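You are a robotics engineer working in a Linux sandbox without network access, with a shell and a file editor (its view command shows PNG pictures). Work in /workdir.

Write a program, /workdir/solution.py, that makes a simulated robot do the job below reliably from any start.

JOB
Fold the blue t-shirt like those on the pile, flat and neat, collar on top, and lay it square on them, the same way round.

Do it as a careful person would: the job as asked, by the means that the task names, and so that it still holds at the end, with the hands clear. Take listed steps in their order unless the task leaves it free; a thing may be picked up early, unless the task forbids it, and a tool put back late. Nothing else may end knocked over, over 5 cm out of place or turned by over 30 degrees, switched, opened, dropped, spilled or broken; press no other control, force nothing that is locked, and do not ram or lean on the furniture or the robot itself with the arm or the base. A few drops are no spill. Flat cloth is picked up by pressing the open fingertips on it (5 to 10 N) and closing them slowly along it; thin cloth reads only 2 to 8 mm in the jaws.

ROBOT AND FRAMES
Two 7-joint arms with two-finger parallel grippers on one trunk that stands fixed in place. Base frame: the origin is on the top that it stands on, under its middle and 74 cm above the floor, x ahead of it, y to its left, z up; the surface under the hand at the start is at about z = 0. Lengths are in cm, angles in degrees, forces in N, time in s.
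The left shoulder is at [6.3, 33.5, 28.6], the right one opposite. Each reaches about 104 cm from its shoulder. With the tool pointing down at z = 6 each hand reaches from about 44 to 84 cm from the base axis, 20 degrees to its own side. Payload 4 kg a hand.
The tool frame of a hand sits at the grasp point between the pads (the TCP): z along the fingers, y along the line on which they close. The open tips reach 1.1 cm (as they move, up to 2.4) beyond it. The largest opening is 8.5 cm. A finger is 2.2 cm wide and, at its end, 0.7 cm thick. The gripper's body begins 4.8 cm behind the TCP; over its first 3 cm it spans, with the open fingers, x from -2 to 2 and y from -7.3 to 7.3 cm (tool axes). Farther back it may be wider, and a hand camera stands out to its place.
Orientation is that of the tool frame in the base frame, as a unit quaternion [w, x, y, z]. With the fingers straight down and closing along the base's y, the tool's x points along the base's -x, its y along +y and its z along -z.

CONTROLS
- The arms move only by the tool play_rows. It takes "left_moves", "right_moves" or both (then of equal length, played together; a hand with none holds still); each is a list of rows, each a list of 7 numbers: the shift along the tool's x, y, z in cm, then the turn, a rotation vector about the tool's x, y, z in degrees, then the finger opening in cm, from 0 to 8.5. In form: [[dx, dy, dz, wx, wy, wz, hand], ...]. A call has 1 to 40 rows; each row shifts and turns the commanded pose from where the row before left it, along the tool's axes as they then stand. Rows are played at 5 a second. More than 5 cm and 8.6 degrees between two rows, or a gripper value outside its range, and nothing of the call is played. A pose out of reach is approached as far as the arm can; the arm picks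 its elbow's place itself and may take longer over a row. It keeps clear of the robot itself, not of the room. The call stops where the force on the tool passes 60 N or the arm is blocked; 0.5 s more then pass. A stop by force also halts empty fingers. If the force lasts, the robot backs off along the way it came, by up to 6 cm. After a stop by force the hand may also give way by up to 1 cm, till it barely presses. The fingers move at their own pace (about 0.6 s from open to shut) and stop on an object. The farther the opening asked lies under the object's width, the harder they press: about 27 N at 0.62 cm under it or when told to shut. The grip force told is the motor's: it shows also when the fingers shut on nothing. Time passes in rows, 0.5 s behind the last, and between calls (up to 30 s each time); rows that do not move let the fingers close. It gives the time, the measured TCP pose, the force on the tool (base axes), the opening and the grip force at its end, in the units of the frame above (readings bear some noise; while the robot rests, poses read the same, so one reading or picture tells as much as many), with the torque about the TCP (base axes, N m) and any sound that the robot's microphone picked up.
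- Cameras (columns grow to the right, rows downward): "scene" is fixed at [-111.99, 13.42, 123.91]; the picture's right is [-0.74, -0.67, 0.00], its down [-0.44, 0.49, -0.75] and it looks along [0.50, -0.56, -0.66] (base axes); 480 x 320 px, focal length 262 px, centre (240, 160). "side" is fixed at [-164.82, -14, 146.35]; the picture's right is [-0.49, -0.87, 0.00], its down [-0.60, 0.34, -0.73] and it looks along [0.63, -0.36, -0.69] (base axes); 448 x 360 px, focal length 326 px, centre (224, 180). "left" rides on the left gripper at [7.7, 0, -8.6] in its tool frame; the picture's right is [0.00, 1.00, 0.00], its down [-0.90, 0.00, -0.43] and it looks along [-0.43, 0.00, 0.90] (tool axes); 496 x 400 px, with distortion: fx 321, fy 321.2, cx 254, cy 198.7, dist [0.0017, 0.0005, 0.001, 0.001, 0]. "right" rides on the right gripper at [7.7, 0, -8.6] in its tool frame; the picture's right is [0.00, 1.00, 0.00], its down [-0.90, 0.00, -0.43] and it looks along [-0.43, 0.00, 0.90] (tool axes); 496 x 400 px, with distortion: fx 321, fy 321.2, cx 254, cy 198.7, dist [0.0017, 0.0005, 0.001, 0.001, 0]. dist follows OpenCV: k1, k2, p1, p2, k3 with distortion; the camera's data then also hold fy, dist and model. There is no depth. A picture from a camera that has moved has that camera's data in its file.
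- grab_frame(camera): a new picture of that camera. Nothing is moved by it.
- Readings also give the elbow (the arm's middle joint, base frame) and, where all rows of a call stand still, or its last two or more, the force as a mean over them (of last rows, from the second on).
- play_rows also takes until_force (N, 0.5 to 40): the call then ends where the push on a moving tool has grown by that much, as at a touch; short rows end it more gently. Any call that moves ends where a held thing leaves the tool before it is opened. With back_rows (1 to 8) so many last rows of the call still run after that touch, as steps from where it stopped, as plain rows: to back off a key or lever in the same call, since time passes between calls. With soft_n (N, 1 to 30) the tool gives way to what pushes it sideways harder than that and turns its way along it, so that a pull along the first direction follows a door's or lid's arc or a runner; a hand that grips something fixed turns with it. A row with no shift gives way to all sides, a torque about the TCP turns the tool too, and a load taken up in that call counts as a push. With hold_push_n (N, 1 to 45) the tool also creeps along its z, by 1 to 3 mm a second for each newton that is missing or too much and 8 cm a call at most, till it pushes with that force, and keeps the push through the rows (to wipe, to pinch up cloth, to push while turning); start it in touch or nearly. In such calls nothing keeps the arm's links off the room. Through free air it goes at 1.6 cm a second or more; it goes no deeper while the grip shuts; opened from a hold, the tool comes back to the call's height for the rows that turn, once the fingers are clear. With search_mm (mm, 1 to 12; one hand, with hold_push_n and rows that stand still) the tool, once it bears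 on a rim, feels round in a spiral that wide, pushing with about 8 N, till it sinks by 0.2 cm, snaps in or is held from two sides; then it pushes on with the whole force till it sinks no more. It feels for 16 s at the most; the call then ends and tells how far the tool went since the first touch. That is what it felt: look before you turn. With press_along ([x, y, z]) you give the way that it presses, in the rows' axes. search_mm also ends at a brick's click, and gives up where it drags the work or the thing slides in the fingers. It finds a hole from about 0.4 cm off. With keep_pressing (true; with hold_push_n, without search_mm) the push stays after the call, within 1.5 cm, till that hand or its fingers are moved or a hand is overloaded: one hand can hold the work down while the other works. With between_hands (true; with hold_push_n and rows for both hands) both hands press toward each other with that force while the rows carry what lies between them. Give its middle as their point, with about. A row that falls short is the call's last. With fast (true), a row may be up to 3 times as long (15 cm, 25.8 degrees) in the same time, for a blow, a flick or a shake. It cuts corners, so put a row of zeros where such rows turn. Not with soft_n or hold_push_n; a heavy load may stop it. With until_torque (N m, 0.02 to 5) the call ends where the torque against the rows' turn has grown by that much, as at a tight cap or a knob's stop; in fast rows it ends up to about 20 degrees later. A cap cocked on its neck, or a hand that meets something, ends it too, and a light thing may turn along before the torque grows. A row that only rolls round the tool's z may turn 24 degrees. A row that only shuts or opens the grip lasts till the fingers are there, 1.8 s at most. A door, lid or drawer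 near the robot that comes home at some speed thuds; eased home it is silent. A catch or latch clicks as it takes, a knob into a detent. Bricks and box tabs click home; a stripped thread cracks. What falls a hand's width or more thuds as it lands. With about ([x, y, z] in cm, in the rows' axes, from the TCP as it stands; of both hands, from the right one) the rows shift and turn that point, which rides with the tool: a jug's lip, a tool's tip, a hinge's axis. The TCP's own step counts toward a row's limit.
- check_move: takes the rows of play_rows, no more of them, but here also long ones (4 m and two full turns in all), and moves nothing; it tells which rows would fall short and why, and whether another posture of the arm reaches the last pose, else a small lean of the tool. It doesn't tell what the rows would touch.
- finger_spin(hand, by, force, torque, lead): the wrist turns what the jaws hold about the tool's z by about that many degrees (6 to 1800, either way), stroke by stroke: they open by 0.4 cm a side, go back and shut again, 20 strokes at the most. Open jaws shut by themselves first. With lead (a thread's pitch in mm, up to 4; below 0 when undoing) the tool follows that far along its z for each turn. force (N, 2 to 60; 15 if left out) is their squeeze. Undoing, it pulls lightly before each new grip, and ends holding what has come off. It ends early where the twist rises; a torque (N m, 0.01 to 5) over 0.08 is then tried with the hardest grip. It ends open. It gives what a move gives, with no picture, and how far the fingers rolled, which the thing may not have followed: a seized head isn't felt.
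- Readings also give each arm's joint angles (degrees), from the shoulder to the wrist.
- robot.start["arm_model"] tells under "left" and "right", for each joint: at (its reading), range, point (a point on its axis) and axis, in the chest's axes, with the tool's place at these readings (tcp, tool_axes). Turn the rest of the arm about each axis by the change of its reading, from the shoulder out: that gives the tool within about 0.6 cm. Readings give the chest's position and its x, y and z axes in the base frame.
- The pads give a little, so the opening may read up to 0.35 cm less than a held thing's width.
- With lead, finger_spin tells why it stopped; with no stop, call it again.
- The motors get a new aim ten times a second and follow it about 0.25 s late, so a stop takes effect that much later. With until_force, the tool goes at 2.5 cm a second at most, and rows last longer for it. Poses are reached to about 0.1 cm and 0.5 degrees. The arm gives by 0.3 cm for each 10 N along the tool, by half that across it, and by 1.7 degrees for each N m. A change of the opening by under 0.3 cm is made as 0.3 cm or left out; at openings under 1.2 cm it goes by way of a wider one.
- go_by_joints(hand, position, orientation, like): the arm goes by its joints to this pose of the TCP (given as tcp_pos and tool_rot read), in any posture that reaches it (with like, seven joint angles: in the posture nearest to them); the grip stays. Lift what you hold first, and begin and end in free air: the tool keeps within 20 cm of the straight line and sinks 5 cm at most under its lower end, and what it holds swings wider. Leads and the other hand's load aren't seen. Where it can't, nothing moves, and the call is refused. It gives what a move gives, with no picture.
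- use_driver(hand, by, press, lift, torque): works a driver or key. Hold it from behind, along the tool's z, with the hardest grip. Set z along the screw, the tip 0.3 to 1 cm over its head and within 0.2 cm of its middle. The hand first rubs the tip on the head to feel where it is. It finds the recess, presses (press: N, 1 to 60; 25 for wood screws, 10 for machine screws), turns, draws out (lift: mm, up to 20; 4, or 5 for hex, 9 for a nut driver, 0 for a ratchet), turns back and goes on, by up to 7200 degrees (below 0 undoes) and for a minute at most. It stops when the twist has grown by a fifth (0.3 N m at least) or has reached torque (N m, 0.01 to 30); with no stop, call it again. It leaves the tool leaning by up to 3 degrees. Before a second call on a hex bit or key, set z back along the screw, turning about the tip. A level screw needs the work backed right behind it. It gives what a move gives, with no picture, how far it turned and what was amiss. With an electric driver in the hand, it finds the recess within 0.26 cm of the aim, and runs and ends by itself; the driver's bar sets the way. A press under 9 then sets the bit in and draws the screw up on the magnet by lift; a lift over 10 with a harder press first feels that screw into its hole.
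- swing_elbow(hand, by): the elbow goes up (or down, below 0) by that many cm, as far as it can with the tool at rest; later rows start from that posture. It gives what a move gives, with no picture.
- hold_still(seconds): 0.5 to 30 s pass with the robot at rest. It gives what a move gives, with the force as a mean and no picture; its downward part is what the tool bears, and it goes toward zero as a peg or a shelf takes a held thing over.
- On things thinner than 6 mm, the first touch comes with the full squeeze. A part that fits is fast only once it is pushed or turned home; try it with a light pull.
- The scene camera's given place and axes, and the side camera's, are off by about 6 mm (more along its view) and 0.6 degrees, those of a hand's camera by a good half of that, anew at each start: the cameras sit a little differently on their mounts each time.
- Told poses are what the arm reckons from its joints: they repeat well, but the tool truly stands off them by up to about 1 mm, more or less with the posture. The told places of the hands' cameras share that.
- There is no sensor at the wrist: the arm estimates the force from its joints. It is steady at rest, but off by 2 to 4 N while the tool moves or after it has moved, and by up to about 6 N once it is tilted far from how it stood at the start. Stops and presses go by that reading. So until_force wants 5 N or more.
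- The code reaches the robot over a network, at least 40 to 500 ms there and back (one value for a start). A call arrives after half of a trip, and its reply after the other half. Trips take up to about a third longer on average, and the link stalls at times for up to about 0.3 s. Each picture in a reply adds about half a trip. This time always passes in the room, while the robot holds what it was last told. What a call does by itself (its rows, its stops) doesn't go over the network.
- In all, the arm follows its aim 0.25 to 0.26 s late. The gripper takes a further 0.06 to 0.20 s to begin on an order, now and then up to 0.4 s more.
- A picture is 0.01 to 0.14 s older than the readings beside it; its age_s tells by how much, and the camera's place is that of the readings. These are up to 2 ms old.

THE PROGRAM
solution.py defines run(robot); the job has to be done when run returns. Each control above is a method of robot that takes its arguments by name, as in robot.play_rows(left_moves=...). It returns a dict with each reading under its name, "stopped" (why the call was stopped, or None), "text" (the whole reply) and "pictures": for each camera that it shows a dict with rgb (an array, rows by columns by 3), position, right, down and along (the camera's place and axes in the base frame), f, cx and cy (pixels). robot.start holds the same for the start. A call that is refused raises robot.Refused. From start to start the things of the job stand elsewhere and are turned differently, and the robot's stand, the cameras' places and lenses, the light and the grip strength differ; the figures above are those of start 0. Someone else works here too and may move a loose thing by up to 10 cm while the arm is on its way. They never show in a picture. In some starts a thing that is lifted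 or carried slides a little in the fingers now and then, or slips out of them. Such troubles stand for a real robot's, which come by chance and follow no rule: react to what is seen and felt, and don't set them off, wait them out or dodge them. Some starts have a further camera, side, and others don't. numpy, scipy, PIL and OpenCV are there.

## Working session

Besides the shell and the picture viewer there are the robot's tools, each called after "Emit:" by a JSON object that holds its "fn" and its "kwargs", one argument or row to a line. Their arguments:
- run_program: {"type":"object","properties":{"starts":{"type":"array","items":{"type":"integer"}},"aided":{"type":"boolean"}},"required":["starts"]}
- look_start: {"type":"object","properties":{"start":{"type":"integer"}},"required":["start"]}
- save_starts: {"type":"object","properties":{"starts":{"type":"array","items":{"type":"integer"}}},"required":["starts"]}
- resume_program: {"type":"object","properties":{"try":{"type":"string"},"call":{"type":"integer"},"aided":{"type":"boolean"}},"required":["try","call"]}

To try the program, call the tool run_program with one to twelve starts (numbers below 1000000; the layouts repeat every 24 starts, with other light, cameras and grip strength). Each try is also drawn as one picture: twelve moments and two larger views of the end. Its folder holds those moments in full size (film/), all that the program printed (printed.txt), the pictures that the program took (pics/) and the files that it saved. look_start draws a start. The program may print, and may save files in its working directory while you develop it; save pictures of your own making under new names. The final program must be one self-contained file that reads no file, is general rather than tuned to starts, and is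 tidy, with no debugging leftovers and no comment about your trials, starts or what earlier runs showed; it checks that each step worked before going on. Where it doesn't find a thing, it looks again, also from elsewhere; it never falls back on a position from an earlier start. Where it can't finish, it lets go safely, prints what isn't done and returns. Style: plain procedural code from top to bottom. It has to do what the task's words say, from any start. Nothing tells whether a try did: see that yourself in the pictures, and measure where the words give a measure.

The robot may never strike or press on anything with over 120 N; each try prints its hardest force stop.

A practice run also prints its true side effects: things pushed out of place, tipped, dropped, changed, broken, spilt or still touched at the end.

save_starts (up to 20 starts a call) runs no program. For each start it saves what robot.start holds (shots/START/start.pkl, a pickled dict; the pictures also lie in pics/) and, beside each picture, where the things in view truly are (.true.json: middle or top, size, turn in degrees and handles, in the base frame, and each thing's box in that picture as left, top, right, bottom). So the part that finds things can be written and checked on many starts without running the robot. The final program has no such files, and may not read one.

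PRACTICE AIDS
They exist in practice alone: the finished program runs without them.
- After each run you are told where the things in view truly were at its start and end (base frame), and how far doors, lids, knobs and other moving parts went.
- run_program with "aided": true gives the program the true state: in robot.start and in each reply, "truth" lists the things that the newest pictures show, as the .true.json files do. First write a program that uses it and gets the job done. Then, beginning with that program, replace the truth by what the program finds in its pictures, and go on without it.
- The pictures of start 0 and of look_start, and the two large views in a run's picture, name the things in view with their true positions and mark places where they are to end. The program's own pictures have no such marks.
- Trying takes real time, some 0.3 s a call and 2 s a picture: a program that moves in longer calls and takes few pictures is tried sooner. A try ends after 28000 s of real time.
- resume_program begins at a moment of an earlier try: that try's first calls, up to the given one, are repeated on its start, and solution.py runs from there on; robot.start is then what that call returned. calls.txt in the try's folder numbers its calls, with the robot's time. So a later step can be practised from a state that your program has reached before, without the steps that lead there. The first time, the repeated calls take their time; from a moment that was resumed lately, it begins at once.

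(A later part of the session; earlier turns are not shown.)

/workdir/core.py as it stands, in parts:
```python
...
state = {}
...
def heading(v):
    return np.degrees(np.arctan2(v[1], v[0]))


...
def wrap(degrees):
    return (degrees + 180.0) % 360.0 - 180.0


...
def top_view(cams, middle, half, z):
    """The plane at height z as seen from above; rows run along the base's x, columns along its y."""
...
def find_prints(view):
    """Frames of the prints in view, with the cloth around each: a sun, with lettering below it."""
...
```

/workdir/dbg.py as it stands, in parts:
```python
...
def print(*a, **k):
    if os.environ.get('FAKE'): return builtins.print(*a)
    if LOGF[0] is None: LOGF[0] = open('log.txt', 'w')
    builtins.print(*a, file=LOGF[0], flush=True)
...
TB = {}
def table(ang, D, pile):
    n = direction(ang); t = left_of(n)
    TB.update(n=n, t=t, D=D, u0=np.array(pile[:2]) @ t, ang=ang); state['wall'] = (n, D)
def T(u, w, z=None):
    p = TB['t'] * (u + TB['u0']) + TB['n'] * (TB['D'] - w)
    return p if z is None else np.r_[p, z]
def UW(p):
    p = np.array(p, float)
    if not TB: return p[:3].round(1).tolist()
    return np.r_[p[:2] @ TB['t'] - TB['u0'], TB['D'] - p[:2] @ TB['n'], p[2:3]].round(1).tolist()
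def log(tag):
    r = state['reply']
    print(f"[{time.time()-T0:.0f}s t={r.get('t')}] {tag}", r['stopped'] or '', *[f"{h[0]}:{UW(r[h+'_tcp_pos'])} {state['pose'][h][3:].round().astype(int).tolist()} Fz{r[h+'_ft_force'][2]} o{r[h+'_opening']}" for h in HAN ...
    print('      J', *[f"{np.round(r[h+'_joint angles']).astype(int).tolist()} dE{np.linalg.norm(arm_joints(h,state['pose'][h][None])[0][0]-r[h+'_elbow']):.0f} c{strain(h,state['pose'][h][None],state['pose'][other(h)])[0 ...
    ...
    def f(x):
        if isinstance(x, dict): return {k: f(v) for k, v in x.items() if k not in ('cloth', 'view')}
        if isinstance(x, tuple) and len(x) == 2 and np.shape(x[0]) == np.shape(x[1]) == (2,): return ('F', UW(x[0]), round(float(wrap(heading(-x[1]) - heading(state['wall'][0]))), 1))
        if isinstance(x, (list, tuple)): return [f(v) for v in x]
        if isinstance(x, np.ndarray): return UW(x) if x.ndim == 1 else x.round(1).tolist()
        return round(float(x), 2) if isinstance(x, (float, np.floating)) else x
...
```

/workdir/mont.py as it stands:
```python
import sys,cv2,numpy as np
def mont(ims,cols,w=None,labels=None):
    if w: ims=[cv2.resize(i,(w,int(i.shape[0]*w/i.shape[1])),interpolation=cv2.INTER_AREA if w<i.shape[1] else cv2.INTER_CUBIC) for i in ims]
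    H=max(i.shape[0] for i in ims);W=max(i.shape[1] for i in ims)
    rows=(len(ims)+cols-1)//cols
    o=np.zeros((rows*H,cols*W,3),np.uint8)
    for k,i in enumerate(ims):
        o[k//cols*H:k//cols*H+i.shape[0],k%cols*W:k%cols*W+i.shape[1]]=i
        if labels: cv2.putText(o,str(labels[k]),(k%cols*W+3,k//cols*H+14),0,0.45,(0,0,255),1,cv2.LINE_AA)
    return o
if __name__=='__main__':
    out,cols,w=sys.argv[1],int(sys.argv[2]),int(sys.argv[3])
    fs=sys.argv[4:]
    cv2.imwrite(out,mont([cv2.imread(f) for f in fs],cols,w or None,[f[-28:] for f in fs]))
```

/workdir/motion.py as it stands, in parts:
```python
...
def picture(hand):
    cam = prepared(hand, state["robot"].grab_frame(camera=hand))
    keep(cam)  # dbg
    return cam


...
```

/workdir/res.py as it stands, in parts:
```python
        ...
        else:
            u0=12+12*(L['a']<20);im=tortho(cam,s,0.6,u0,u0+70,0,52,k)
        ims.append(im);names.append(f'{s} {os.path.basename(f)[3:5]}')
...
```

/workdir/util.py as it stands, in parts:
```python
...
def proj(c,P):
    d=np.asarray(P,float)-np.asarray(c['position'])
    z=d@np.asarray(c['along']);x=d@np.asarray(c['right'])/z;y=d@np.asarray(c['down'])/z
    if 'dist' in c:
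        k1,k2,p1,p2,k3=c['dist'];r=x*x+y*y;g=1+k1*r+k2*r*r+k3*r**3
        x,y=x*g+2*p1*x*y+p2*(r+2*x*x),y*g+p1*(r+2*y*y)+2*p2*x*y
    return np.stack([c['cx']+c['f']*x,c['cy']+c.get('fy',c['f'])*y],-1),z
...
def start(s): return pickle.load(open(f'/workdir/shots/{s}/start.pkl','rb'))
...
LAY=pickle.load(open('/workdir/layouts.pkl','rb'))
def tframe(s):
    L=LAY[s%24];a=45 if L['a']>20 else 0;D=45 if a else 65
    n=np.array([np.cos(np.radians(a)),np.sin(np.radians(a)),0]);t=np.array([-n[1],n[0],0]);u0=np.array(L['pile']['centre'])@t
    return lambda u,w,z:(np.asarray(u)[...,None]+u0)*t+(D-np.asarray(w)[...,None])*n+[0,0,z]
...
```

Emit:
{"fn": "run_program", "kwargs": {
  "starts": [0,2,6,11,12,13,14,16,18,19,3,15],
  "aided": true
}}

```text
start 0: the program ran to its end; ended at 172 s after 75 calls; force stops 0; side effects: none; picture: runs/035_start0/film.png
truly, at the start (base frame, cm): blue t-shirt middle [32.8, -20.2, 3.3], its own corners (two of the hem, then the upper outer ends) [[40.0, -40.8, 0.2], [12.1, -16.6, 0.2], [34.7, -7.3, 0.1], [42.3, -17.0, 0.1]], the middle of its top edge [35.7, -17.9, 7.3], 25% lying open; folded blue t-shirt middle [53.4, -58.2, 2.9], turned -44.0 degrees; folded blue t-shirt middle [54.3, -56.6, 0.9], turned -46.0 degrees
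truly, at the end (base frame, cm): blue t-shirt middle [52.0, -60.8, 5.1], its own corners (two of the hem, then the upper outer ends) [[56.6, -46.6, 4.9], [60.9, -54.0, 4.1], [53.7, -56.9, 4.0], [57.6, -59.2, 5.5]], the middle of its top edge [62.9, -47.9, 4.4], 29% lying open; folded blue t-shirt middle [52.3, -58.7, 2.9], turned -43.0 degrees; folded blue t-shirt middle [53.1, -57.0, 0.9], turned -44.0 degrees

start 2: the program ran to its end; ended at 175 s after 77 calls; force stops 0; side effects: none; picture: runs/035_start2/film.png
truly, at the start (base frame, cm): blue t-shirt middle [38.8, -23.8, 3.3], its own corners (two of the hem, then the upper outer ends) [[45.1, -44.6, 0.2], [18.3, -19.2, 0.2], [41.3, -11.0, 0.1], [48.4, -21.0, 0.1]], the middle of its top edge [41.8, -21.6, 7.3], 25% lying open; folded blue t-shirt middle [55.9, -61.8, 2.9], turned -46.0 degrees; folded blue t-shirt middle [56.9, -60.5, 0.9], turned -49.0 degrees
truly, at the end (base frame, cm): blue t-shirt middle [54.5, -63.5, 5.0], its own corners (two of the hem, then the upper outer ends) [[61.5, -52.2, 4.1], [65.9, -58.4, 4.1], [54.8, -58.5, 4.0], [60.6, -62.4, 5.1]], the middle of its top edge [67.6, -50.2, 4.1], 31% lying open; folded blue t-shirt middle [55.5, -62.6, 2.9], turned -46.0 degrees; folded blue t-shirt middle [56.4, -61.0, 0.9], turned -47.0 degrees

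start 6: the program ran to its end; ended at 170 s after 77 calls; force stops 0; side effects: none; picture: runs/035_start6/film.png
truly, at the start (base frame, cm): blue t-shirt middle [34.7, -17.3, 3.3], its own corners (two of the hem, then the upper outer ends) [[42.3, -37.7, 0.2], [13.9, -14.2, 0.2], [36.3, -4.4, 0.1], [44.1, -13.9, 0.1]], the middle of its top edge [37.5, -14.9, 7.3], 25% lying open; folded blue t-shirt middle [53.4, -58.2, 2.9], turned -44.0 degrees; folded blue t-shirt middle [54.3, -56.6, 0.9], turned -46.0 degrees
truly, at the end (base frame, cm): blue t-shirt middle [52.4, -60.0, 5.0], its own corners (two of the hem, then the upper outer ends) [[58.1, -46.8, 4.1], [61.5, -53.8, 4.1], [53.2, -53.9, 4.0], [58.3, -58.7, 5.3]], the middle of its top edge [64.5, -46.0, 4.1], 30% lying open; folded blue t-shirt middle [52.8, -58.7, 2.9], turned -44.0 degrees; folded blue t-shirt middle [53.6, -57.1, 0.9], turned -45.0 degrees

start 11: the program ran to its end; ended at 176 s after 78 calls; force stops 0; side effects: none; picture: runs/035_start11/film.png
truly, at the start (base frame, cm): blue t-shirt middle [33.5, -23.7, 3.3], its own corners (two of the hem, then the upper outer ends) [[37.1, -45.1, 0.2], [13.7, -16.6, 0.2], [37.5, -11.3, 0.1], [43.4, -22.1, 0.1]], the middle of its top edge [36.7, -21.8, 7.3], 25% lying open; folded blue t-shirt middle [57.2, -54.5, 2.9], turned -43.0 degrees; folded blue t-shirt middle [57.9, -52.9, 0.9], turned -45.0 degrees
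truly, at the end (base frame, cm): blue t-shirt middle [56.7, -56.2, 5.0], its own corners (two of the hem, then the upper outer ends) [[59.3, -40.8, 5.1], [66.6, -48.2, 4.1], [57.3, -48.3, 4.0], [60.2, -57.7, 5.1]], the middle of its top edge [67.4, -43.2, 4.4], 28% lying open; folded blue t-shirt middle [56.6, -54.9, 2.9], turned -43.0 degrees; folded blue t-shirt middle [57.5, -53.6, 0.9], turned -44.0 degrees

start 12: the program ran to its end; ended at 176 s after 74 calls; force stops 0; side effects: none; picture: runs/035_start12/film.png
truly, at the start (base frame, cm): blue t-shirt middle [32.8, -20.7, 3.3], its own corners (two of the hem, then the upper outer ends) [[39.4, -41.4, 0.2], [12.3, -16.4, 0.2], [35.1, -7.8, 0.1], [42.4, -17.7, 0.1]], the middle of its top edge [35.8, -18.4, 7.3], 25% lying open; folded blue t-shirt middle [53.4, -58.2, 2.9], turned -44.0 degrees; folded blue t-shirt middle [54.3, -56.6, 0.9], turned -46.0 degrees
truly, at the end (base frame, cm): blue t-shirt middle [52.5, -60.4, 5.1], its own corners (two of the hem, then the upper outer ends) [[58.2, -47.1, 4.1], [62.3, -53.0, 4.1], [57.8, -53.1, 4.8], [58.9, -59.1, 5.7]], the middle of its top edge [65.2, -47.5, 4.1], 29% lying open; folded blue t-shirt middle [53.1, -58.8, 2.9], turned -44.0 degrees; folded blue t-shirt middle [53.9, -57.3, 0.9], turned -45.0 degrees

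start 13: the program ran to its end; ended at 184 s after 75 calls; force stops 0; side effects: none; picture: runs/035_start13/film.png
truly, at the start (base frame, cm): blue t-shirt middle [33.7, -20.2, 3.3], its own corners (two of the hem, then the upper outer ends) [[38.4, -41.5, 0.2], [13.6, -14.1, 0.2], [37.1, -7.6, 0.1], [43.5, -18.2, 0.1]], the middle of its top edge [36.9, -18.2, 7.3], 25% lying open; folded blue t-shirt middle [57.5, -53.9, 2.9], turned -45.0 degrees; folded blue t-shirt middle [58.5, -52.5, 0.9], turned -48.0 degrees
truly, at the end (base frame, cm): blue t-shirt middle [56.1, -54.9, 5.0], its own corners (two of the hem, then the upper outer ends) [[61.6, -42.9, 4.1], [65.8, -48.0, 4.2], [57.8, -48.0, 4.0], [61.8, -53.5, 5.8]], the middle of its top edge [69.1, -41.7, 4.1], 30% lying open; folded blue t-shirt middle [56.6, -54.1, 2.9], turned -45.0 degrees; folded blue t-shirt middle [57.8, -53.0, 0.9], turned -47.0 degrees

start 14: the program ran to its end; ended at 182 s after 78 calls; force stops 0; side effects: none; picture: runs/035_start14/film.png
truly, at the start (base frame, cm): blue t-shirt middle [33.4, -23.3, 3.3], its own corners (two of the hem, then the upper outer ends) [[38.6, -44.4, 0.2], [13.1, -17.7, 0.2], [36.5, -10.6, 0.1], [43.1, -20.9, 0.1]], the middle of its top edge [36.5, -21.2, 7.3], 25% lying open; folded blue t-shirt middle [54.2, -57.0, 2.9], turned -46.0 degrees; folded blue t-shirt middle [55.2, -55.6, 0.9], turned -48.0 degrees
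truly, at the end (base frame, cm): blue t-shirt middle [54.0, -58.2, 5.1], its own corners (two of the hem, then the upper outer ends) [[57.2, -45.8, 5.2], [63.0, -52.9, 4.5], [56.6, -51.0, 4.1], [59.9, -57.5, 4.9]], the middle of its top edge [66.8, -45.1, 4.1], 30% lying open; folded blue t-shirt middle [53.5, -57.4, 2.9], turned -46.0 degrees; folded blue t-shirt middle [54.7, -55.9, 0.9], turned -46.0 degrees

start 16: the program ran to its end; ended at 195 s after 77 calls; force stops 0; side effects: none; picture: runs/035_start16/film.png
truly, at the start (base frame, cm): blue t-shirt middle [33.8, -20.1, 3.3], its own corners (two of the hem, then the upper outer ends) [[37.7, -41.5, 0.2], [14.0, -13.2, 0.2], [37.8, -7.6, 0.1], [43.7, -18.4, 0.1]], the middle of its top edge [37.1, -18.2, 7.3], 25% lying open; folded blue t-shirt middle [59.1, -51.7, 2.9], turned -47.0 degrees; folded blue t-shirt middle [60.2, -50.5, 0.9], turned -49.0 degrees
truly, at the end (base frame, cm): blue t-shirt middle [57.8, -53.4, 5.0], its own corners (two of the hem, then the upper outer ends) [[62.8, -41.5, 5.5], [66.6, -47.3, 4.6], [58.5, -47.4, 4.0], [63.8, -51.9, 4.9]], the middle of its top edge [70.9, -40.2, 4.1], 31% lying open; folded blue t-shirt middle [58.8, -52.5, 2.9], turned -46.0 degrees; folded blue t-shirt middle [60.2, -51.4, 0.9], turned -48.0 degrees

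start 18: the program ran to its end; ended at 169 s after 74 calls; force stops 0; side effects: none; picture: runs/035_start18/film.png
truly, at the start (base frame, cm): blue t-shirt middle [33.8, -20.2, 3.3], its own corners (two of the hem, then the upper outer ends) [[39.6, -41.2, 0.2], [13.4, -15.1, 0.2], [36.6, -7.5, 0.1], [43.5, -17.6, 0.1]], the middle of its top edge [36.9, -18.1, 7.3], 25% lying open; folded blue t-shirt middle [54.4, -56.6, 2.9], turned -45.0 degrees; folded blue t-shirt middle [55.3, -55.1, 0.9], turned -48.0 degrees
truly, at the end (base frame, cm): blue t-shirt middle [53.7, -58.3, 5.0], its own corners (two of the hem, then the upper outer ends) [[57.3, -45.2, 5.1], [61.6, -51.5, 4.1], [54.5, -51.8, 4.0], [59.2, -55.8, 5.5]], the middle of its top edge [65.7, -43.8, 4.1], 31% lying open; folded blue t-shirt middle [53.9, -57.4, 2.9], turned -43.0 degrees; folded blue t-shirt middle [54.7, -55.8, 0.9], turned -45.0 degrees

start 19: the program ran to its end; ended at 184 s after 77 calls; force stops 0; side effects: none; picture: runs/035_start19/film.png
truly, at the start (base frame, cm): blue t-shirt middle [31.8, -23.2, 3.3], its own corners (two of the hem, then the upper outer ends) [[37.6, -44.2, 0.2], [11.5, -18.0, 0.2], [34.7, -10.5, 0.1], [41.6, -20.6, 0.1]], the middle of its top edge [34.9, -21.1, 7.3], 25% lying open; folded blue t-shirt middle [56.0, -54.7, 2.9], turned -45.0 degrees; folded blue t-shirt middle [56.9, -53.3, 0.9], turned -48.0 degrees
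truly, at the end (base frame, cm): blue t-shirt middle [55.5, -56.1, 5.0], its own corners (two of the hem, then the upper outer ends) [[61.7, -43.0, 4.1], [68.7, -49.2, 4.1], [57.3, -49.2, 4.0], [60.3, -57.7, 5.4]], the middle of its top edge [67.0, -42.3, 4.1], 29% lying open; folded blue t-shirt middle [56.1, -55.6, 2.9], turned -45.0 degrees; folded blue t-shirt middle [57.1, -54.2, 0.9], turned -46.0 degrees

start 3: the program ran to its end; ended at 212 s after 87 calls; force stops 0; side effects: none; picture: runs/035_start3/film.png
truly, at the start (base frame, cm): blue t-shirt middle [30.5, -18.6, 3.3], its own corners (two of the hem, then the upper outer ends) [[19.4, -37.3, 0.2], [20.0, -0.4, 0.2], [41.6, -11.8, 0.1], [39.1, -23.8, 0.1]], the middle of its top edge [34.2, -19.4, 7.3], 25% lying open; folded blue t-shirt middle [16.7, -58.9, 2.9], turned -89.0 degrees; folded blue t-shirt middle [18.4, -58.4, 0.9], turned -91.0 degrees
truly, at the end (base frame, cm): blue t-shirt middle [14.8, -59.1, 5.0], its own corners (two of the hem, then the upper outer ends) [[27.5, -53.9, 4.1], [25.1, -60.1, 4.1], [17.0, -55.6, 4.0], [20.2, -61.9, 5.7]], the middle of its top edge [33.5, -58.5, 4.1], 31% lying open; folded blue t-shirt middle [16.0, -58.1, 2.9], turned -89.0 degrees; folded blue t-shirt middle [17.4, -57.3, 0.9], turned -89.0 degrees

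start 15: the program ran to its end; ended at 207 s after 85 calls; force stops 0; side effects: none; picture: runs/035_start15/film.png
truly, at the start (base frame, cm): blue t-shirt middle [30.3, -16.8, 3.3], its own corners (two of the hem, then the upper outer ends) [[21.8, -36.8, 0.2], [17.6, -0.1, 0.2], [40.5, -8.6, 0.1], [39.5, -20.9, 0.1]], the middle of its top edge [34.1, -17.0, 7.3], 25% lying open; folded blue t-shirt middle [23.4, -59.0, 2.9], turned -88.0 degrees; folded blue t-shirt middle [25.0, -58.3, 0.9], turned -90.0 degrees
truly, at the end (base frame, cm): blue t-shirt middle [20.4, -59.1, 4.9], its own corners (two of the hem, then the upper outer ends) [[34.7, -52.9, 4.1], [31.6, -61.6, 4.2], [26.9, -55.0, 4.0], [25.1, -62.6, 4.8]], the middle of its top edge [39.1, -58.8, 4.1], 31% lying open; folded blue t-shirt middle [22.3, -57.8, 2.9], turned -90.0 degrees; folded blue t-shirt middle [23.7, -56.3, 0.9], turned -90.0 degrees
```

```bash
cd /workdir; cp job.py job_035.py; cat > sm.sh <<'E'
#!/bin/bash
for d in $(ls -d runs/$1_start* | sort -t t -k3n -V); do s=${d##*start}; echo -n "$s: "; grep -E "\* (open|shirt)" $d/log.txt | tr -d "(),'F[]*" | tr -s ' \n' ' '; grep -E "own" $d/log.txt | grep -o "top .*" | tail -2 | tr '\n' ' '; grep " wait " $d/log.txt | grep -v '\*' | tail -2 | grep -o " o[-0-9.]*" | tr -d '\n'; grep -E "^(<run|[A-Z][a-zA-Z]*Error)" $d/log.txt | cut -c1-120 | tr '\n' ' '; echo; done
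E
chmod +x sm.sh; ./sm.sh 035; K=3.0 python3 res.py 035 6 shirt:0 end:0 end:1
```

```text
0:  open 43.2 2.7 -0.1 19.37 18.46 78.7 43.6 shirt 44.7 3.9 5.5 33.6 -1.1 1.0 top 8.3 top 7.9  o0.56 o0.72 o0.72 o0.68
2:  open 54.5 4.7 4.3 17.42 20.25 82.9 44.7 shirt 55.0 6.7 5.7 36.04 0.1 -0.5 top 8.4 top 7.4  o0.4 o0.45 o0.6 o0.65
3:  open 58.3 4.9 0.5 17.47 20.75 59.0 64.3 shirt 58.1 6.6 2.1 34.73 -0.8 -0.5 top 9.3 top 8.6  o0.55 o0.61 o0.64 o0.67
6:  open 47.6 3.0 0.4 19.78 20.89 78.8 44.8 shirt 48.4 5.0 2.8 34.83 0.0 -0.8 top 9.3 top 7.8  o0.81 o0.28 o0.76 o0.73
11:  open 47.3 4.3 -1.2 21.2 19.16 79.2 44.3 shirt 47.0 6.3 -3.0 33.62 1.3 0.5 top 8.6 top 8.2  o0.45 o0.84 o0.73 o0.63
12:  open 45.5 3.8 0.8 20.76 18.21 78.3 44.0 shirt 46.0 4.7 0.8 35.76 0.3 -0.4 top 9.1 top 7.7  o0.48 o0.52 o0.76 o0.8
13:  open 47.4 4.8 1.0 18.87 19.57 78.1 44.3 shirt 47.4 6.0 1.6 36.46 0.6 -0.3 top 8.9 top 7.9  o0.29 o0.44 o0.84 o0.76
14:  open 46.6 4.7 -0.5 20.83 19.74 77.4 44.6 shirt 46.6 5.7 0.0 36.38 1.0 -0.5 top 9.1 top 8.0  o0.41 o0.29 o0.77 o0.77
15:  open 57.0 4.9 0.2 20.45 20.46 58.6 63.5 shirt 56.8 6.2 0.0 35.38 0.4 -0.7 top 8.6 top 7.4  o0.82 o0.51 o0.7 o0.7
16:  open 45.1 4.7 -0.8 20.68 19.67 78.0 44.6 shirt 45.5 4.3 0.0 36.31 0.9 -0.4 top 9.2 top 7.8  o0.52 o0.24 o0.68 o0.72
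18:  open 46.8 4.5 2.7 19.04 18.45 77.5 44.0 shirt 46.5 7.0 3.3 35.78 1.3 -0.5 top 9.4 top 8.2  o0.64 o0.28 o0.8 o0.8
19:  open 46.0 4.5 -2.2 21.2 19.05 77.8 44.8 shirt 45.3 6.8 -3.1 32.97 0.6 -0.6 top 9.0 top 7.8  o0.76 o0.39 o0.69 o0.71
```

View /workdir/v/a.png

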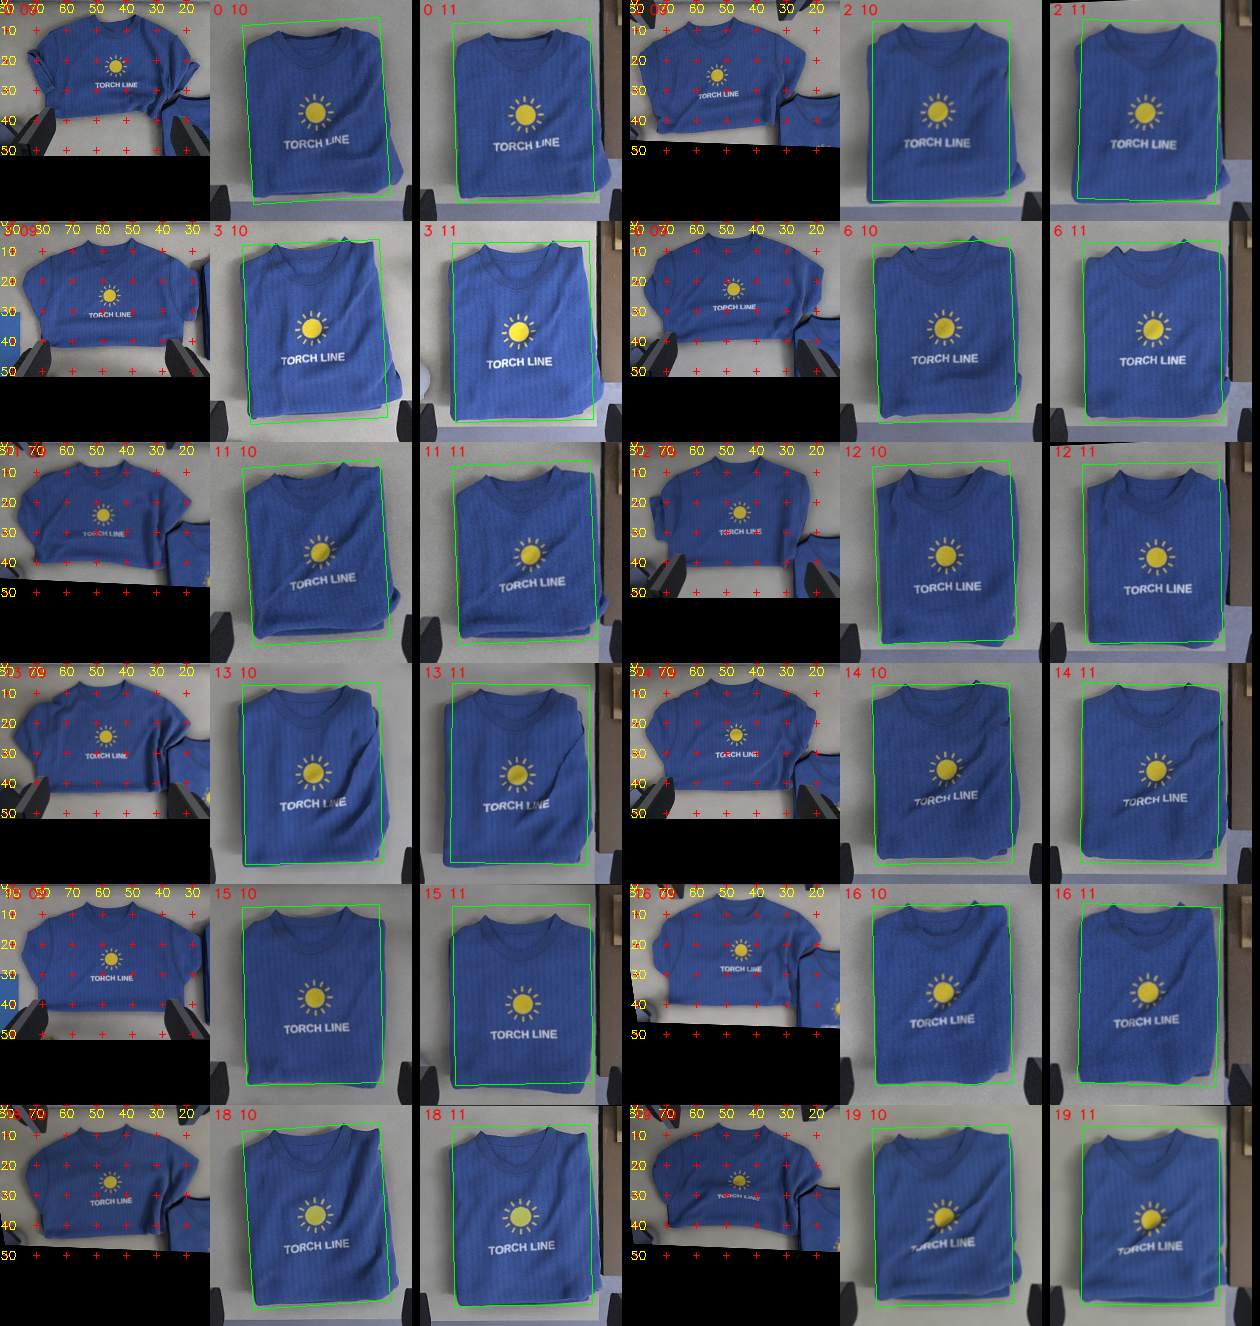

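```bash
cd /workdir
cat > an.py <<'E'
import os,sys,glob,re;os.environ['FAKE']='1'
import numpy as np,pickle,solution as S
from util import LAY
def F(m): u,w,a=map(float,m);return np.array([u,w]),a
for run in sys.argv[1:]:
  for r in sorted(glob.glob(f'runs/{run}_start*'),key=lambda r:int(r.split('start')[1])):
    log=open(r+'/log.txt').read();s=int(r.split('start')[1])
    try:
        m=list(re.finditer(r"\* end \('F', \[([-\d.]+), ([-\d.]+)\], ([-\d.]+)\)",log))[0]
    except IndexError: continue
    o,a=F(m.groups());c,sn=np.cos(np.radians(a)),np.sin(np.radians(a))
    loc=lambda p:np.r_[(p[0]-o[0])*c+(p[1]-o[1])*sn,-(p[0]-o[0])*sn+(p[1]-o[1])*c,p[2]-3.9]
    cam,_,wall=pickle.load(open(sorted(glob.glob(r+'/cam*.pkl'))[int(re.findall(r'cam (\d+)',log[:m.start()])[-1])-1],'rb'));S.state['wall']=wall
    L=LAY[s%24];S.table(S.heading(wall[0]),wall[1],L['pile']['centre'])
    v=S.top_view([cam],S.T(o[0],o[1]+17),30,6.2);fr=min(S.find_prints(v),key=lambda f:np.linalg.norm(f[0][0]-S.T(o[0],o[1]+18)))[0]
    tilt=S.wrap(S.heading(-fr[1])-S.heading(wall[0]))-a;sun=loc(S.UW(np.r_[fr[0],6]))
    after=log[log.index('* shirt'):];own=re.findall(r'own (\[\[.*\]\]) neck (\[.*?\])',after);h=eval(own[0][0]);nk=eval(own[0][1]);e=eval(own[-2][0] if len(own)>2 else own[-1][0])
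    pl=[l for l in after[:after.index('own')].split('\n') if '] play' in l][-1];P=[eval(x) for x in re.findall(r'\[[-\d., ]+\]',pl)]
    lean=lambda q:np.round([np.array(q[:2])@S.TB['t'],-np.array(q[:2])@S.TB['n']]).astype(int)
    va=eval(re.search(r'variant (\{.*\})',log).group(1));f=lambda p:' '.join('%5.1f'%x for x in p)
    print(f"{run} {s:2d} sk{va.get('skew',0):3.1f}/{va.get('skew2',va.get('skew',0)):3.1f} tilt{tilt:5.1f} sun{f(sun[:2])} | hang L{lean(P[1])} R{lean(P[3])} neck{f(loc(nk))} hemR{f(loc(h[1]))} slv{f(loc(h[2])[:2])} | end hemR{f(loc(e[1])[:2])} slv{f(loc(e[2])[:2])} hemL{f(loc(e[0])[:2])}")
E
python3 an.py 031 035
```

```text
031  0 sk0.0/0.0 tilt -1.2 sun -0.6  17.9 | hang L[-66  -5] R[-6  9] neck -5.2   2.6  29.8 hemR -2.9   9.1   2.6 slv  2.6  13.0 | end hemR -3.6   8.5 slv  2.8  13.0 hemL  9.0   6.5
031  2 sk2.0/2.0 tilt -2.9 sun  0.2  19.3 | hang L[-60  -1] R[-6 10] neck -3.1   2.7  28.7 hemR -0.1  12.1   3.4 slv  4.2  14.4 | end hemR -0.1  11.7 slv  4.2  14.3 hemL  2.4  10.1
031  3 sk0.0/0.0 tilt  0.4 sun  0.6  17.5 | hang L[-66  -4] R[0 0] neck -6.7   0.4  29.0 hemR -3.6   7.9   3.3 slv  3.5  13.7 | end hemR -4.5   7.2 slv  3.6  13.7 hemL  2.8   6.1
031  6 sk3.5/3.5 tilt -0.4 sun -0.5  18.6 | hang L[-66  -2] R[-6  9] neck -6.4   2.6  28.9 hemR -4.0   7.4   3.5 slv  2.7  15.1 | end hemR -3.7   6.8 slv  2.7  15.1 hemL  4.6   6.1
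031 11 sk0.0/0.0 tilt  0.2 sun -0.6  17.4 | hang L[-59  -3] R[-6  9] neck -4.6   1.3  28.5 hemR  0.8  12.4   2.8 slv  5.6  15.0 | end hemR  0.8  12.9 slv  5.5  14.9 hemL  4.3   7.5
031 12 sk2.0/2.0 tilt -0.7 sun -0.9  18.6 | hang L[-66  -3] R[-6  9] neck -3.4   2.7  29.6 hemR -1.6   7.4   2.8 slv  3.3  12.3 | end hemR -1.8   7.2 slv  3.3  12.3 hemL  6.2   4.5
031 13 sk2.0/2.0 tilt  1.0 sun -0.1  18.4 | hang L[-66  -4] R[-6  9] neck -7.2   1.1  28.8 hemR -4.0   9.2   4.5 slv  2.3  14.4 | end hemR -5.7   8.6 slv  2.4  14.3 hemL  3.8   7.4
031 14 sk2.0/2.0 tilt -0.6 sun -0.5  17.9 | hang L[-59   0] R[-6 10] neck -2.2   2.8  28.4 hemR -1.7   9.1   4.1 slv  3.9  14.3 | end hemR -4.0   8.8 slv  3.8  14.2 hemL  4.3   7.1
031 15 sk2.0/2.0 tilt -2.4 sun -0.0  18.9 | hang L[-72  -1] R[-6  0] neck -5.6   2.3  28.0 hemR  0.1   9.8   1.7 slv  4.8  15.6 | end hemR  1.0   9.9 slv  4.4  15.5 hemL  2.8   6.4
031 16 sk0.0/0.0 tilt  0.1 sun -0.7  16.9 | hang L[-59   0] R[-6  8] neck -7.8   1.5  29.0 hemR -1.4   8.1   2.5 slv  3.7  14.0 | end hemR -1.6   8.0 slv  4.5  13.1 hemL  5.1   6.8
031 19 sk2.0/2.0 tilt  2.6 sun  0.0  17.8 | hang L[-60  -1] R[-6  9] neck -7.9   1.1  29.9 hemR -1.9   7.1   4.7 slv  2.8  12.2 | end hemR -4.6   6.3 slv  2.7  12.2 hemL  5.1   6.6
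035  0 sk4.0/4.0 tilt  2.2 sun  0.2  17.8 | hang L[-65 -10] R[-13   7] neck -5.7   2.5  29.3 hemR -2.9   7.1   3.2 slv  0.4  14.7 | end hemR -2.8   7.9 slv  0.5  14.8 hemL  5.3   5.3
035  2 sk5.5/5.5 tilt -0.1 sun  0.7  17.3 | hang L[-65  -7] R[-7  8] neck -5.1   0.4  28.3 hemR -2.8   8.1   4.2 slv  2.8  14.8 | end hemR -4.8   6.6 slv  2.9  14.8 hemL  2.8   5.6
035  3 sk7.0/4.0 tilt  1.3 sun  0.6  16.7 | hang L[-64 -13] R[-6 -1] neck -5.1   0.5  28.1 hemR -1.3   6.9   4.1 slv  2.7  16.2 | end hemR -1.8   8.1 slv  2.7  16.2 hemL  4.4   5.6
035  6 sk2.5/7.0 tilt -1.0 sun  0.0  17.1 | hang L[-60   5] R[-7  8] neck -4.2   0.4  29.2 hemR -1.5   8.0   3.1 slv  3.3  14.0 | end hemR -2.6   8.0 slv  3.3  13.9 hemL  4.6   5.4
035 11 sk4.5/7.0 tilt  4.7 sun -0.8  17.3 | hang L[-60   0] R[-7  8] neck -3.0   1.9  29.3 hemR -0.2   6.3   1.7 slv  4.5  12.3 | end hemR -2.1   5.8 slv  4.3  12.3 hemL  8.2   5.5
035 12 sk0.5/5.0 tilt  0.2 sun -0.3  17.6 | hang L[-65  -3] R[-6  9] neck -2.4   2.2  28.9 hemR -1.9   7.1   2.8 slv  0.5  10.5 | end hemR -2.2   6.9 slv  0.8  10.1 hemL  4.8   5.5
035 13 sk7.0/4.0 tilt  2.6 sun -0.3  17.0 | hang L[-61   1] R[-8  8] neck -3.0   0.4  29.3 hemR -1.5   6.6   4.2 slv  3.2  12.6 | end hemR -2.5   6.8 slv  3.2  12.6 hemL  4.2   6.2
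035 14 sk5.5/5.5 tilt  6.9 sun -1.0  16.6 | hang L[-60   4] R[-8  8] neck -5.0   0.3  29.2 hemR -1.4   8.6   2.7 slv  2.4  11.4 | end hemR -3.0   7.7 slv  2.8  11.0 hemL  6.2   7.1
035 15 sk2.5/4.0 tilt  0.4 sun -0.4  17.5 | hang L[-66  -5] R[-6  0] neck -5.3   0.4  29.3 hemR -2.6   7.4   2.4 slv  3.9  12.4 | end hemR -3.1   7.7 slv  3.5  12.3 hemL  5.6   4.6
035 16 sk2.5/7.0 tilt  4.0 sun -0.3  17.4 | hang L[-59  -4] R[-7  8] neck -4.2  -0.1  29.1 hemR -2.7   8.7   3.6 slv  3.6  14.1 | end hemR -2.1   8.4 slv  3.5  14.2 hemL  4.9   7.1
035 18 sk4.5/7.0 tilt  1.9 sun  0.2  16.8 | hang L[-61   1] R[-9 18] neck -1.7   0.7  28.7 hemR -1.5   7.7   2.0 slv  2.9  13.2 | end hemR -2.1   8.1 slv  3.0  13.2 hemL  5.4   6.5
035 19 sk0.5/5.0 tilt  5.0 sun -0.2  17.1 | hang L[-60   9] R[-6  9] neck -6.0   1.0  30.5 hemR -2.3   4.0   5.2 slv  3.3  12.2 | end hemR -4.6   3.9 slv  3.4  12.1 hemL  4.8   4.7
```

```bash
cd /workdir; sed -i 's/u0,u0+70,0,52,k)/u0,u0+70,0,float(os.environ.get("W",52)),k)/' res.py; W=62 K=4.4 python3 res.py 035 4 open:0
```

```text
(no output)
```

View /workdir/v/a.png

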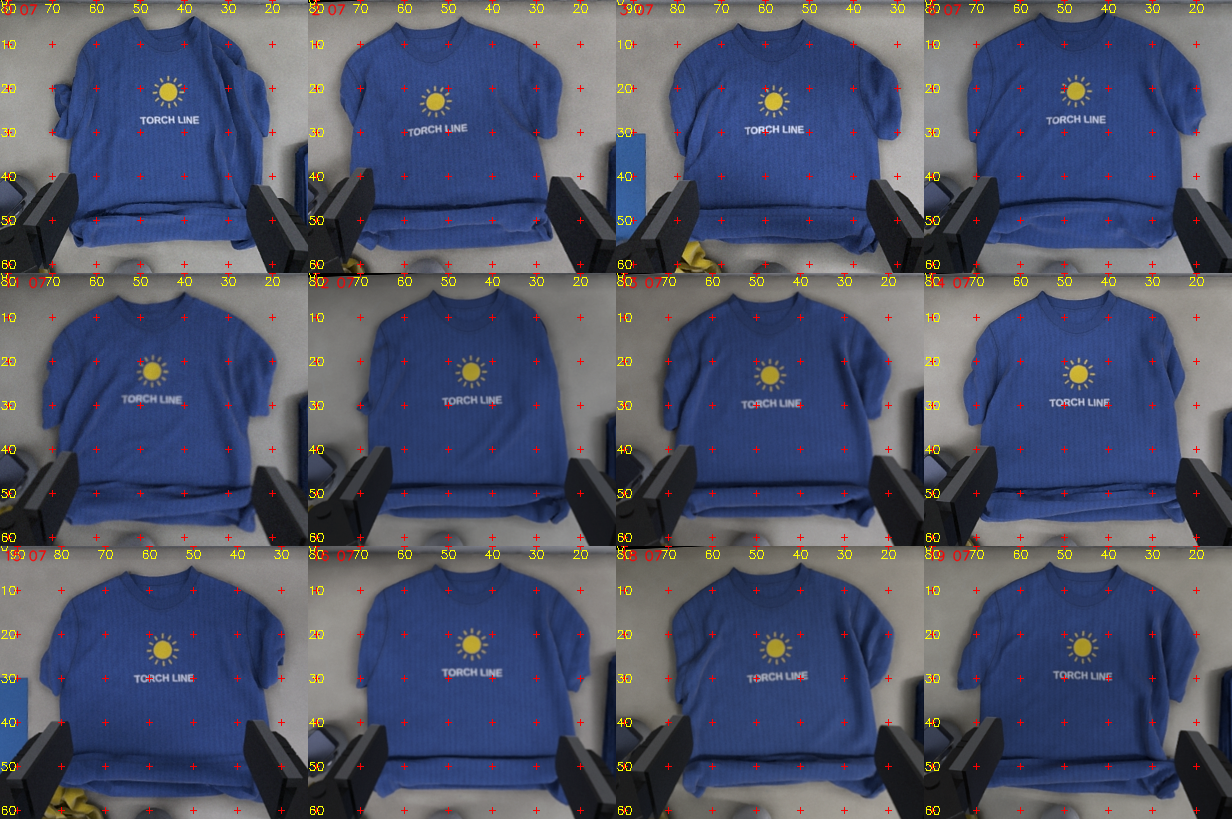

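```bash
cd /workdir; cat > an2.py <<'E'
import sys,glob,re,numpy as np
from util import LAY
rows=[]
for run in sys.argv[1:]:
  for r in glob.glob(f'runs/{run}_start*'):
    log=open(r+'/log.txt').read();s=int(r.split('start')[1])
    if '* open' not in log or '* shirt' not in log: continue
    a=log[log.index('* open'):].split('\n');i=[k for k,l in enumerate(a) if '] wait' in l][0];nx=[l for l in a[i+1:] if '] play' in l]
    ang=np.radians(45 if LAY[s%24]['a']>20 else 0);n=np.array([np.cos(ang),np.sin(ang)]);t=np.array([-n[1],n[0]])
    ln=float(re.search(r"\* shirt \(.*?\) ([\d.]+)",log).group(1));ins=re.search(r"\* open \(.*?\) ([\d.]+) ([\d.]+)",log).groups()
    for j,h in enumerate('lr'):
        g=lambda l:re.search(h+r':(\[.*?\]) (\[.*?\]) Fz([-\d.]+) o([-\d.]+)',l).groups()
        p,q,f,o=g(a[i]);q=eval(q)
        rows.append((float(o),f"{run} {s:2d} {h} o{o} later {g(nx[0])[3]} {g(nx[1])[3]} F{f} z{eval(p)[2]} w{eval(p)[1]} lean {q[:2]@t:.0f} {-(q[:2]@n):.0f} x{ins[j]} len{ln}"))
for o,l in sorted(rows)[::-1][:14]+sorted(rows)[::-1][14::3]: print(l)
E
python3 an2.py 031 035
```

```text
035 11 r o0.84 later 0.45 0.38 F6.6 z2.8 w40.5 lean 8 0 x19.16 len33.62
035 15 l o0.82 later 0.35 0.35 F5.0 z2.8 w40.8 lean 18 -0 x20.45 len35.38
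035  6 l o0.81 later 0.39 0.45 F4.7 z2.8 w39.4 lean 8 0 x19.78 len34.83
031  6 l o0.81 later 0.39 0.39 F4.4 z2.7 w37.9 lean 0 -0 x19.85 len34.05
035 19 l o0.76 later 0.37 0.37 F6.5 z2.8 w39.5 lean 9 -1 x21.2 len32.97
035  0 r o0.72 later 0.32 0.32 F6.3 z2.7 w38.6 lean 0 -0 x18.46 len33.6
031  0 r o0.72 later 0.4 0.43 F7.0 z2.7 w38.8 lean 0 -0 x18.92 len35.94
031  0 l o0.72 later 0.32 0.36 F6.0 z2.7 w38.9 lean -1 1 x18.82 len35.94
031 11 r o0.66 later 0.32 0.32 F7.3 z2.8 w42.1 lean 9 -1 x19.95 len35.86
035 18 l o0.64 later 0.6 0.48 F5.3 z2.8 w41.9 lean 9 1 x19.04 len35.78
031  3 r o0.64 later 0.32 0.32 F1.4 z2.8 w40.8 lean -27 -0 x20.42 len35.73
035  3 r o0.61 later 0.32 0.32 F2.5 z2.8 w40.5 lean -18 -0 x20.75 len34.73
031  3 l o0.61 later 0.32 0.32 F7.6 z2.8 w41.0 lean 18 -0 x20.38 len35.73
035  0 l o0.56 later 0.32 0.36 F4.1 z2.8 w38.6 lean 8 0 x19.37 len33.6
035  3 l o0.55 later 0.29 0.29 F7.9 z2.8 w40.8 lean 18 -0 x17.47 len34.73
035 15 r o0.51 later 0.27 0.27 F5.4 z2.8 w40.7 lean -27 -0 x20.46 len35.38
035 11 l o0.45 later 0.32 0.32 F5.1 z2.8 w39.7 lean 8 0 x21.2 len33.62
035 13 r o0.44 later 0.44 0.44 F6.2 z2.8 w40.9 lean 8 0 x19.57 len36.46
035  2 l o0.4 later 0.4 0.4 F7.5 z2.8 w42.4 lean 9 1 x17.42 len36.04
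035 19 r o0.39 later 0.39 0.39 F4.7 z2.7 w40.9 lean 8 -1 x19.05 len32.97
031  6 r o0.36 later 0.36 0.36 F4.5 z2.7 w39.2 lean 8 0 x18.42 len34.05
031 15 r o0.31 later 0.31 0.31 F8.3 z2.8 w40.6 lean -27 -0 x20.36 len34.65
035 13 l o0.29 later 0.29 0.29 F5.3 z2.8 w41.8 lean 9 1 x18.87 len36.46
031 16 l o0.28 later 0.28 0.32 F4.3 z2.7 w41.4 lean 8 0 x20.47 len36.49
035 16 r o0.24 later 0.24 0.24 F3.1 z2.7 w41.0 lean 9 -1 x19.67 len36.31
```

```bash
cd /workdir; cat > zm.py <<'E'
# zm.py RUN cols scale which(starts) : enhanced zoom of the 'end:i' picture. env I=index, BOX=x0,x1,y0,y1 (pile frame)
import sys,glob,re,os;from util import *
ims=[];names=[];k=float(sys.argv[3]);x0,x1,y0,y1=map(float,os.environ.get('BOX','-19,19,-4,41').split(','))
for tag in sys.argv[4].split(','):
    r=f'runs/{sys.argv[1]}_start{tag}';s=int(tag);log=open(r+'/log.txt').read()
    m=list(re.finditer(r"\* end \('F', \[([-\d.]+), ([-\d.]+)\], ([-\d.]+)\)",log))
    if not m: continue
    m=m[int(os.environ.get('I',-1))];u,w,a=map(float,m.groups());a=np.radians(a)
    cam=pickle.load(open(sorted(glob.glob(r+'/cam*.pkl'))[int(re.findall(r'cam (\d+)',log[:m.start()])[-1])-1],'rb'))[0]
    X,Y=np.meshgrid(np.arange(x1,x0,-1/k),np.arange(y0,y1,1/k));uv=proj(cam,tframe(s)(u+X*np.cos(a)-Y*np.sin(a),w+X*np.sin(a)+Y*np.cos(a),5.2))[0].astype(np.float32)
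    im=cv2.remap(np.ascontiguousarray(cam['rgb'][...,::-1]),uv[...,0],uv[...,1],cv2.INTER_CUBIC).astype(np.float32)
    b=np.median(im[im[...,0]>im[...,2]+20][:,0]);im=np.clip(255*(np.clip(im,0,999)/b*0.72)**1.5,0,255).astype(np.uint8)
    cv2.rectangle(im,(int((x1-14.3)*k),int((-1.1-y0)*k)),(int((x1+14.3)*k),int((36.1-y0)*k)),(0,200,0));ims.append(im);names.append(tag)
cv2.imwrite('v/a.png',mont(ims,int(sys.argv[2]),None,names))
E
python3 zm.py 035 4 8.5 0,2,3,18,19,11,14,15
```

```text
(no output)
```

View /workdir/v/a.png

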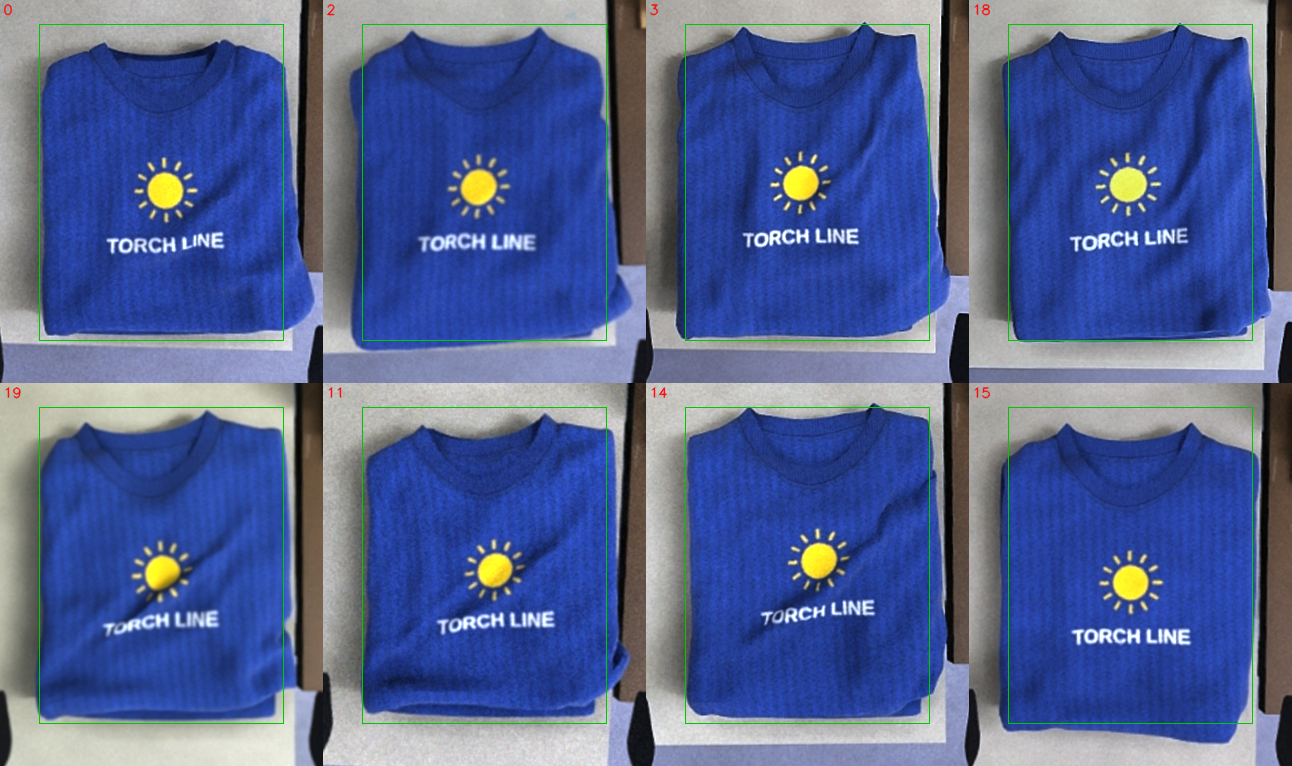

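```bash
cd /workdir; cat > zh.py <<'E'
# zh.py cols scale run:start,... : enhanced zoom of the H picture. env BOX, TAG
import sys,glob,re,os;from util import *
ims=[];names=[];k=float(sys.argv[2]);x0,x1,y0,y1=map(float,os.environ.get('BOX','-36,36,-4,41').split(','))
for tag in sys.argv[3].split(','):
    run,s=tag.split(':');r=f'runs/{run}_start{s}';s=int(s);log=open(r+'/log.txt').read()
    m=list(re.finditer(r"\* "+os.environ.get('TAG','shirt')+r" \('F', \[([-\d.]+), ([-\d.]+)\], ([-\d.]+)\)",log))[0];u,w,a=map(float,m.groups());a=np.radians(a)
    cam=pickle.load(open(sorted(glob.glob(r+'/cam*.pkl'))[int(re.findall(r'cam (\d+)',log[:m.start()])[-1])-1],'rb'))[0]
    X,Y=np.meshgrid(np.arange(x1,x0,-1/k),np.arange(y0,y1,1/k));uv=proj(cam,tframe(s)(u+X*np.cos(a)-Y*np.sin(a),w+X*np.sin(a)+Y*np.cos(a),1))[0].astype(np.float32)
    im=cv2.remap(np.ascontiguousarray(cam['rgb'][...,::-1]),uv[...,0],uv[...,1],cv2.INTER_CUBIC).astype(np.float32)
    b=np.median(im[im[...,0]>im[...,2]+20][:,0]);im=np.clip(255*(np.clip(im,0,999)/b*0.72)**1.5,0,255).astype(np.uint8);ims.append(im);names.append(tag)
cv2.imwrite('v/a.png',mont(ims,int(sys.argv[1]),None,names))
E
BOX=-36,-2,6,41 python3 zh.py 5 7.5 031:2,031:19,035:2,035:11,035:19,031:14,031:6,035:12,035:16,035:15
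```

```text
(no output)
```

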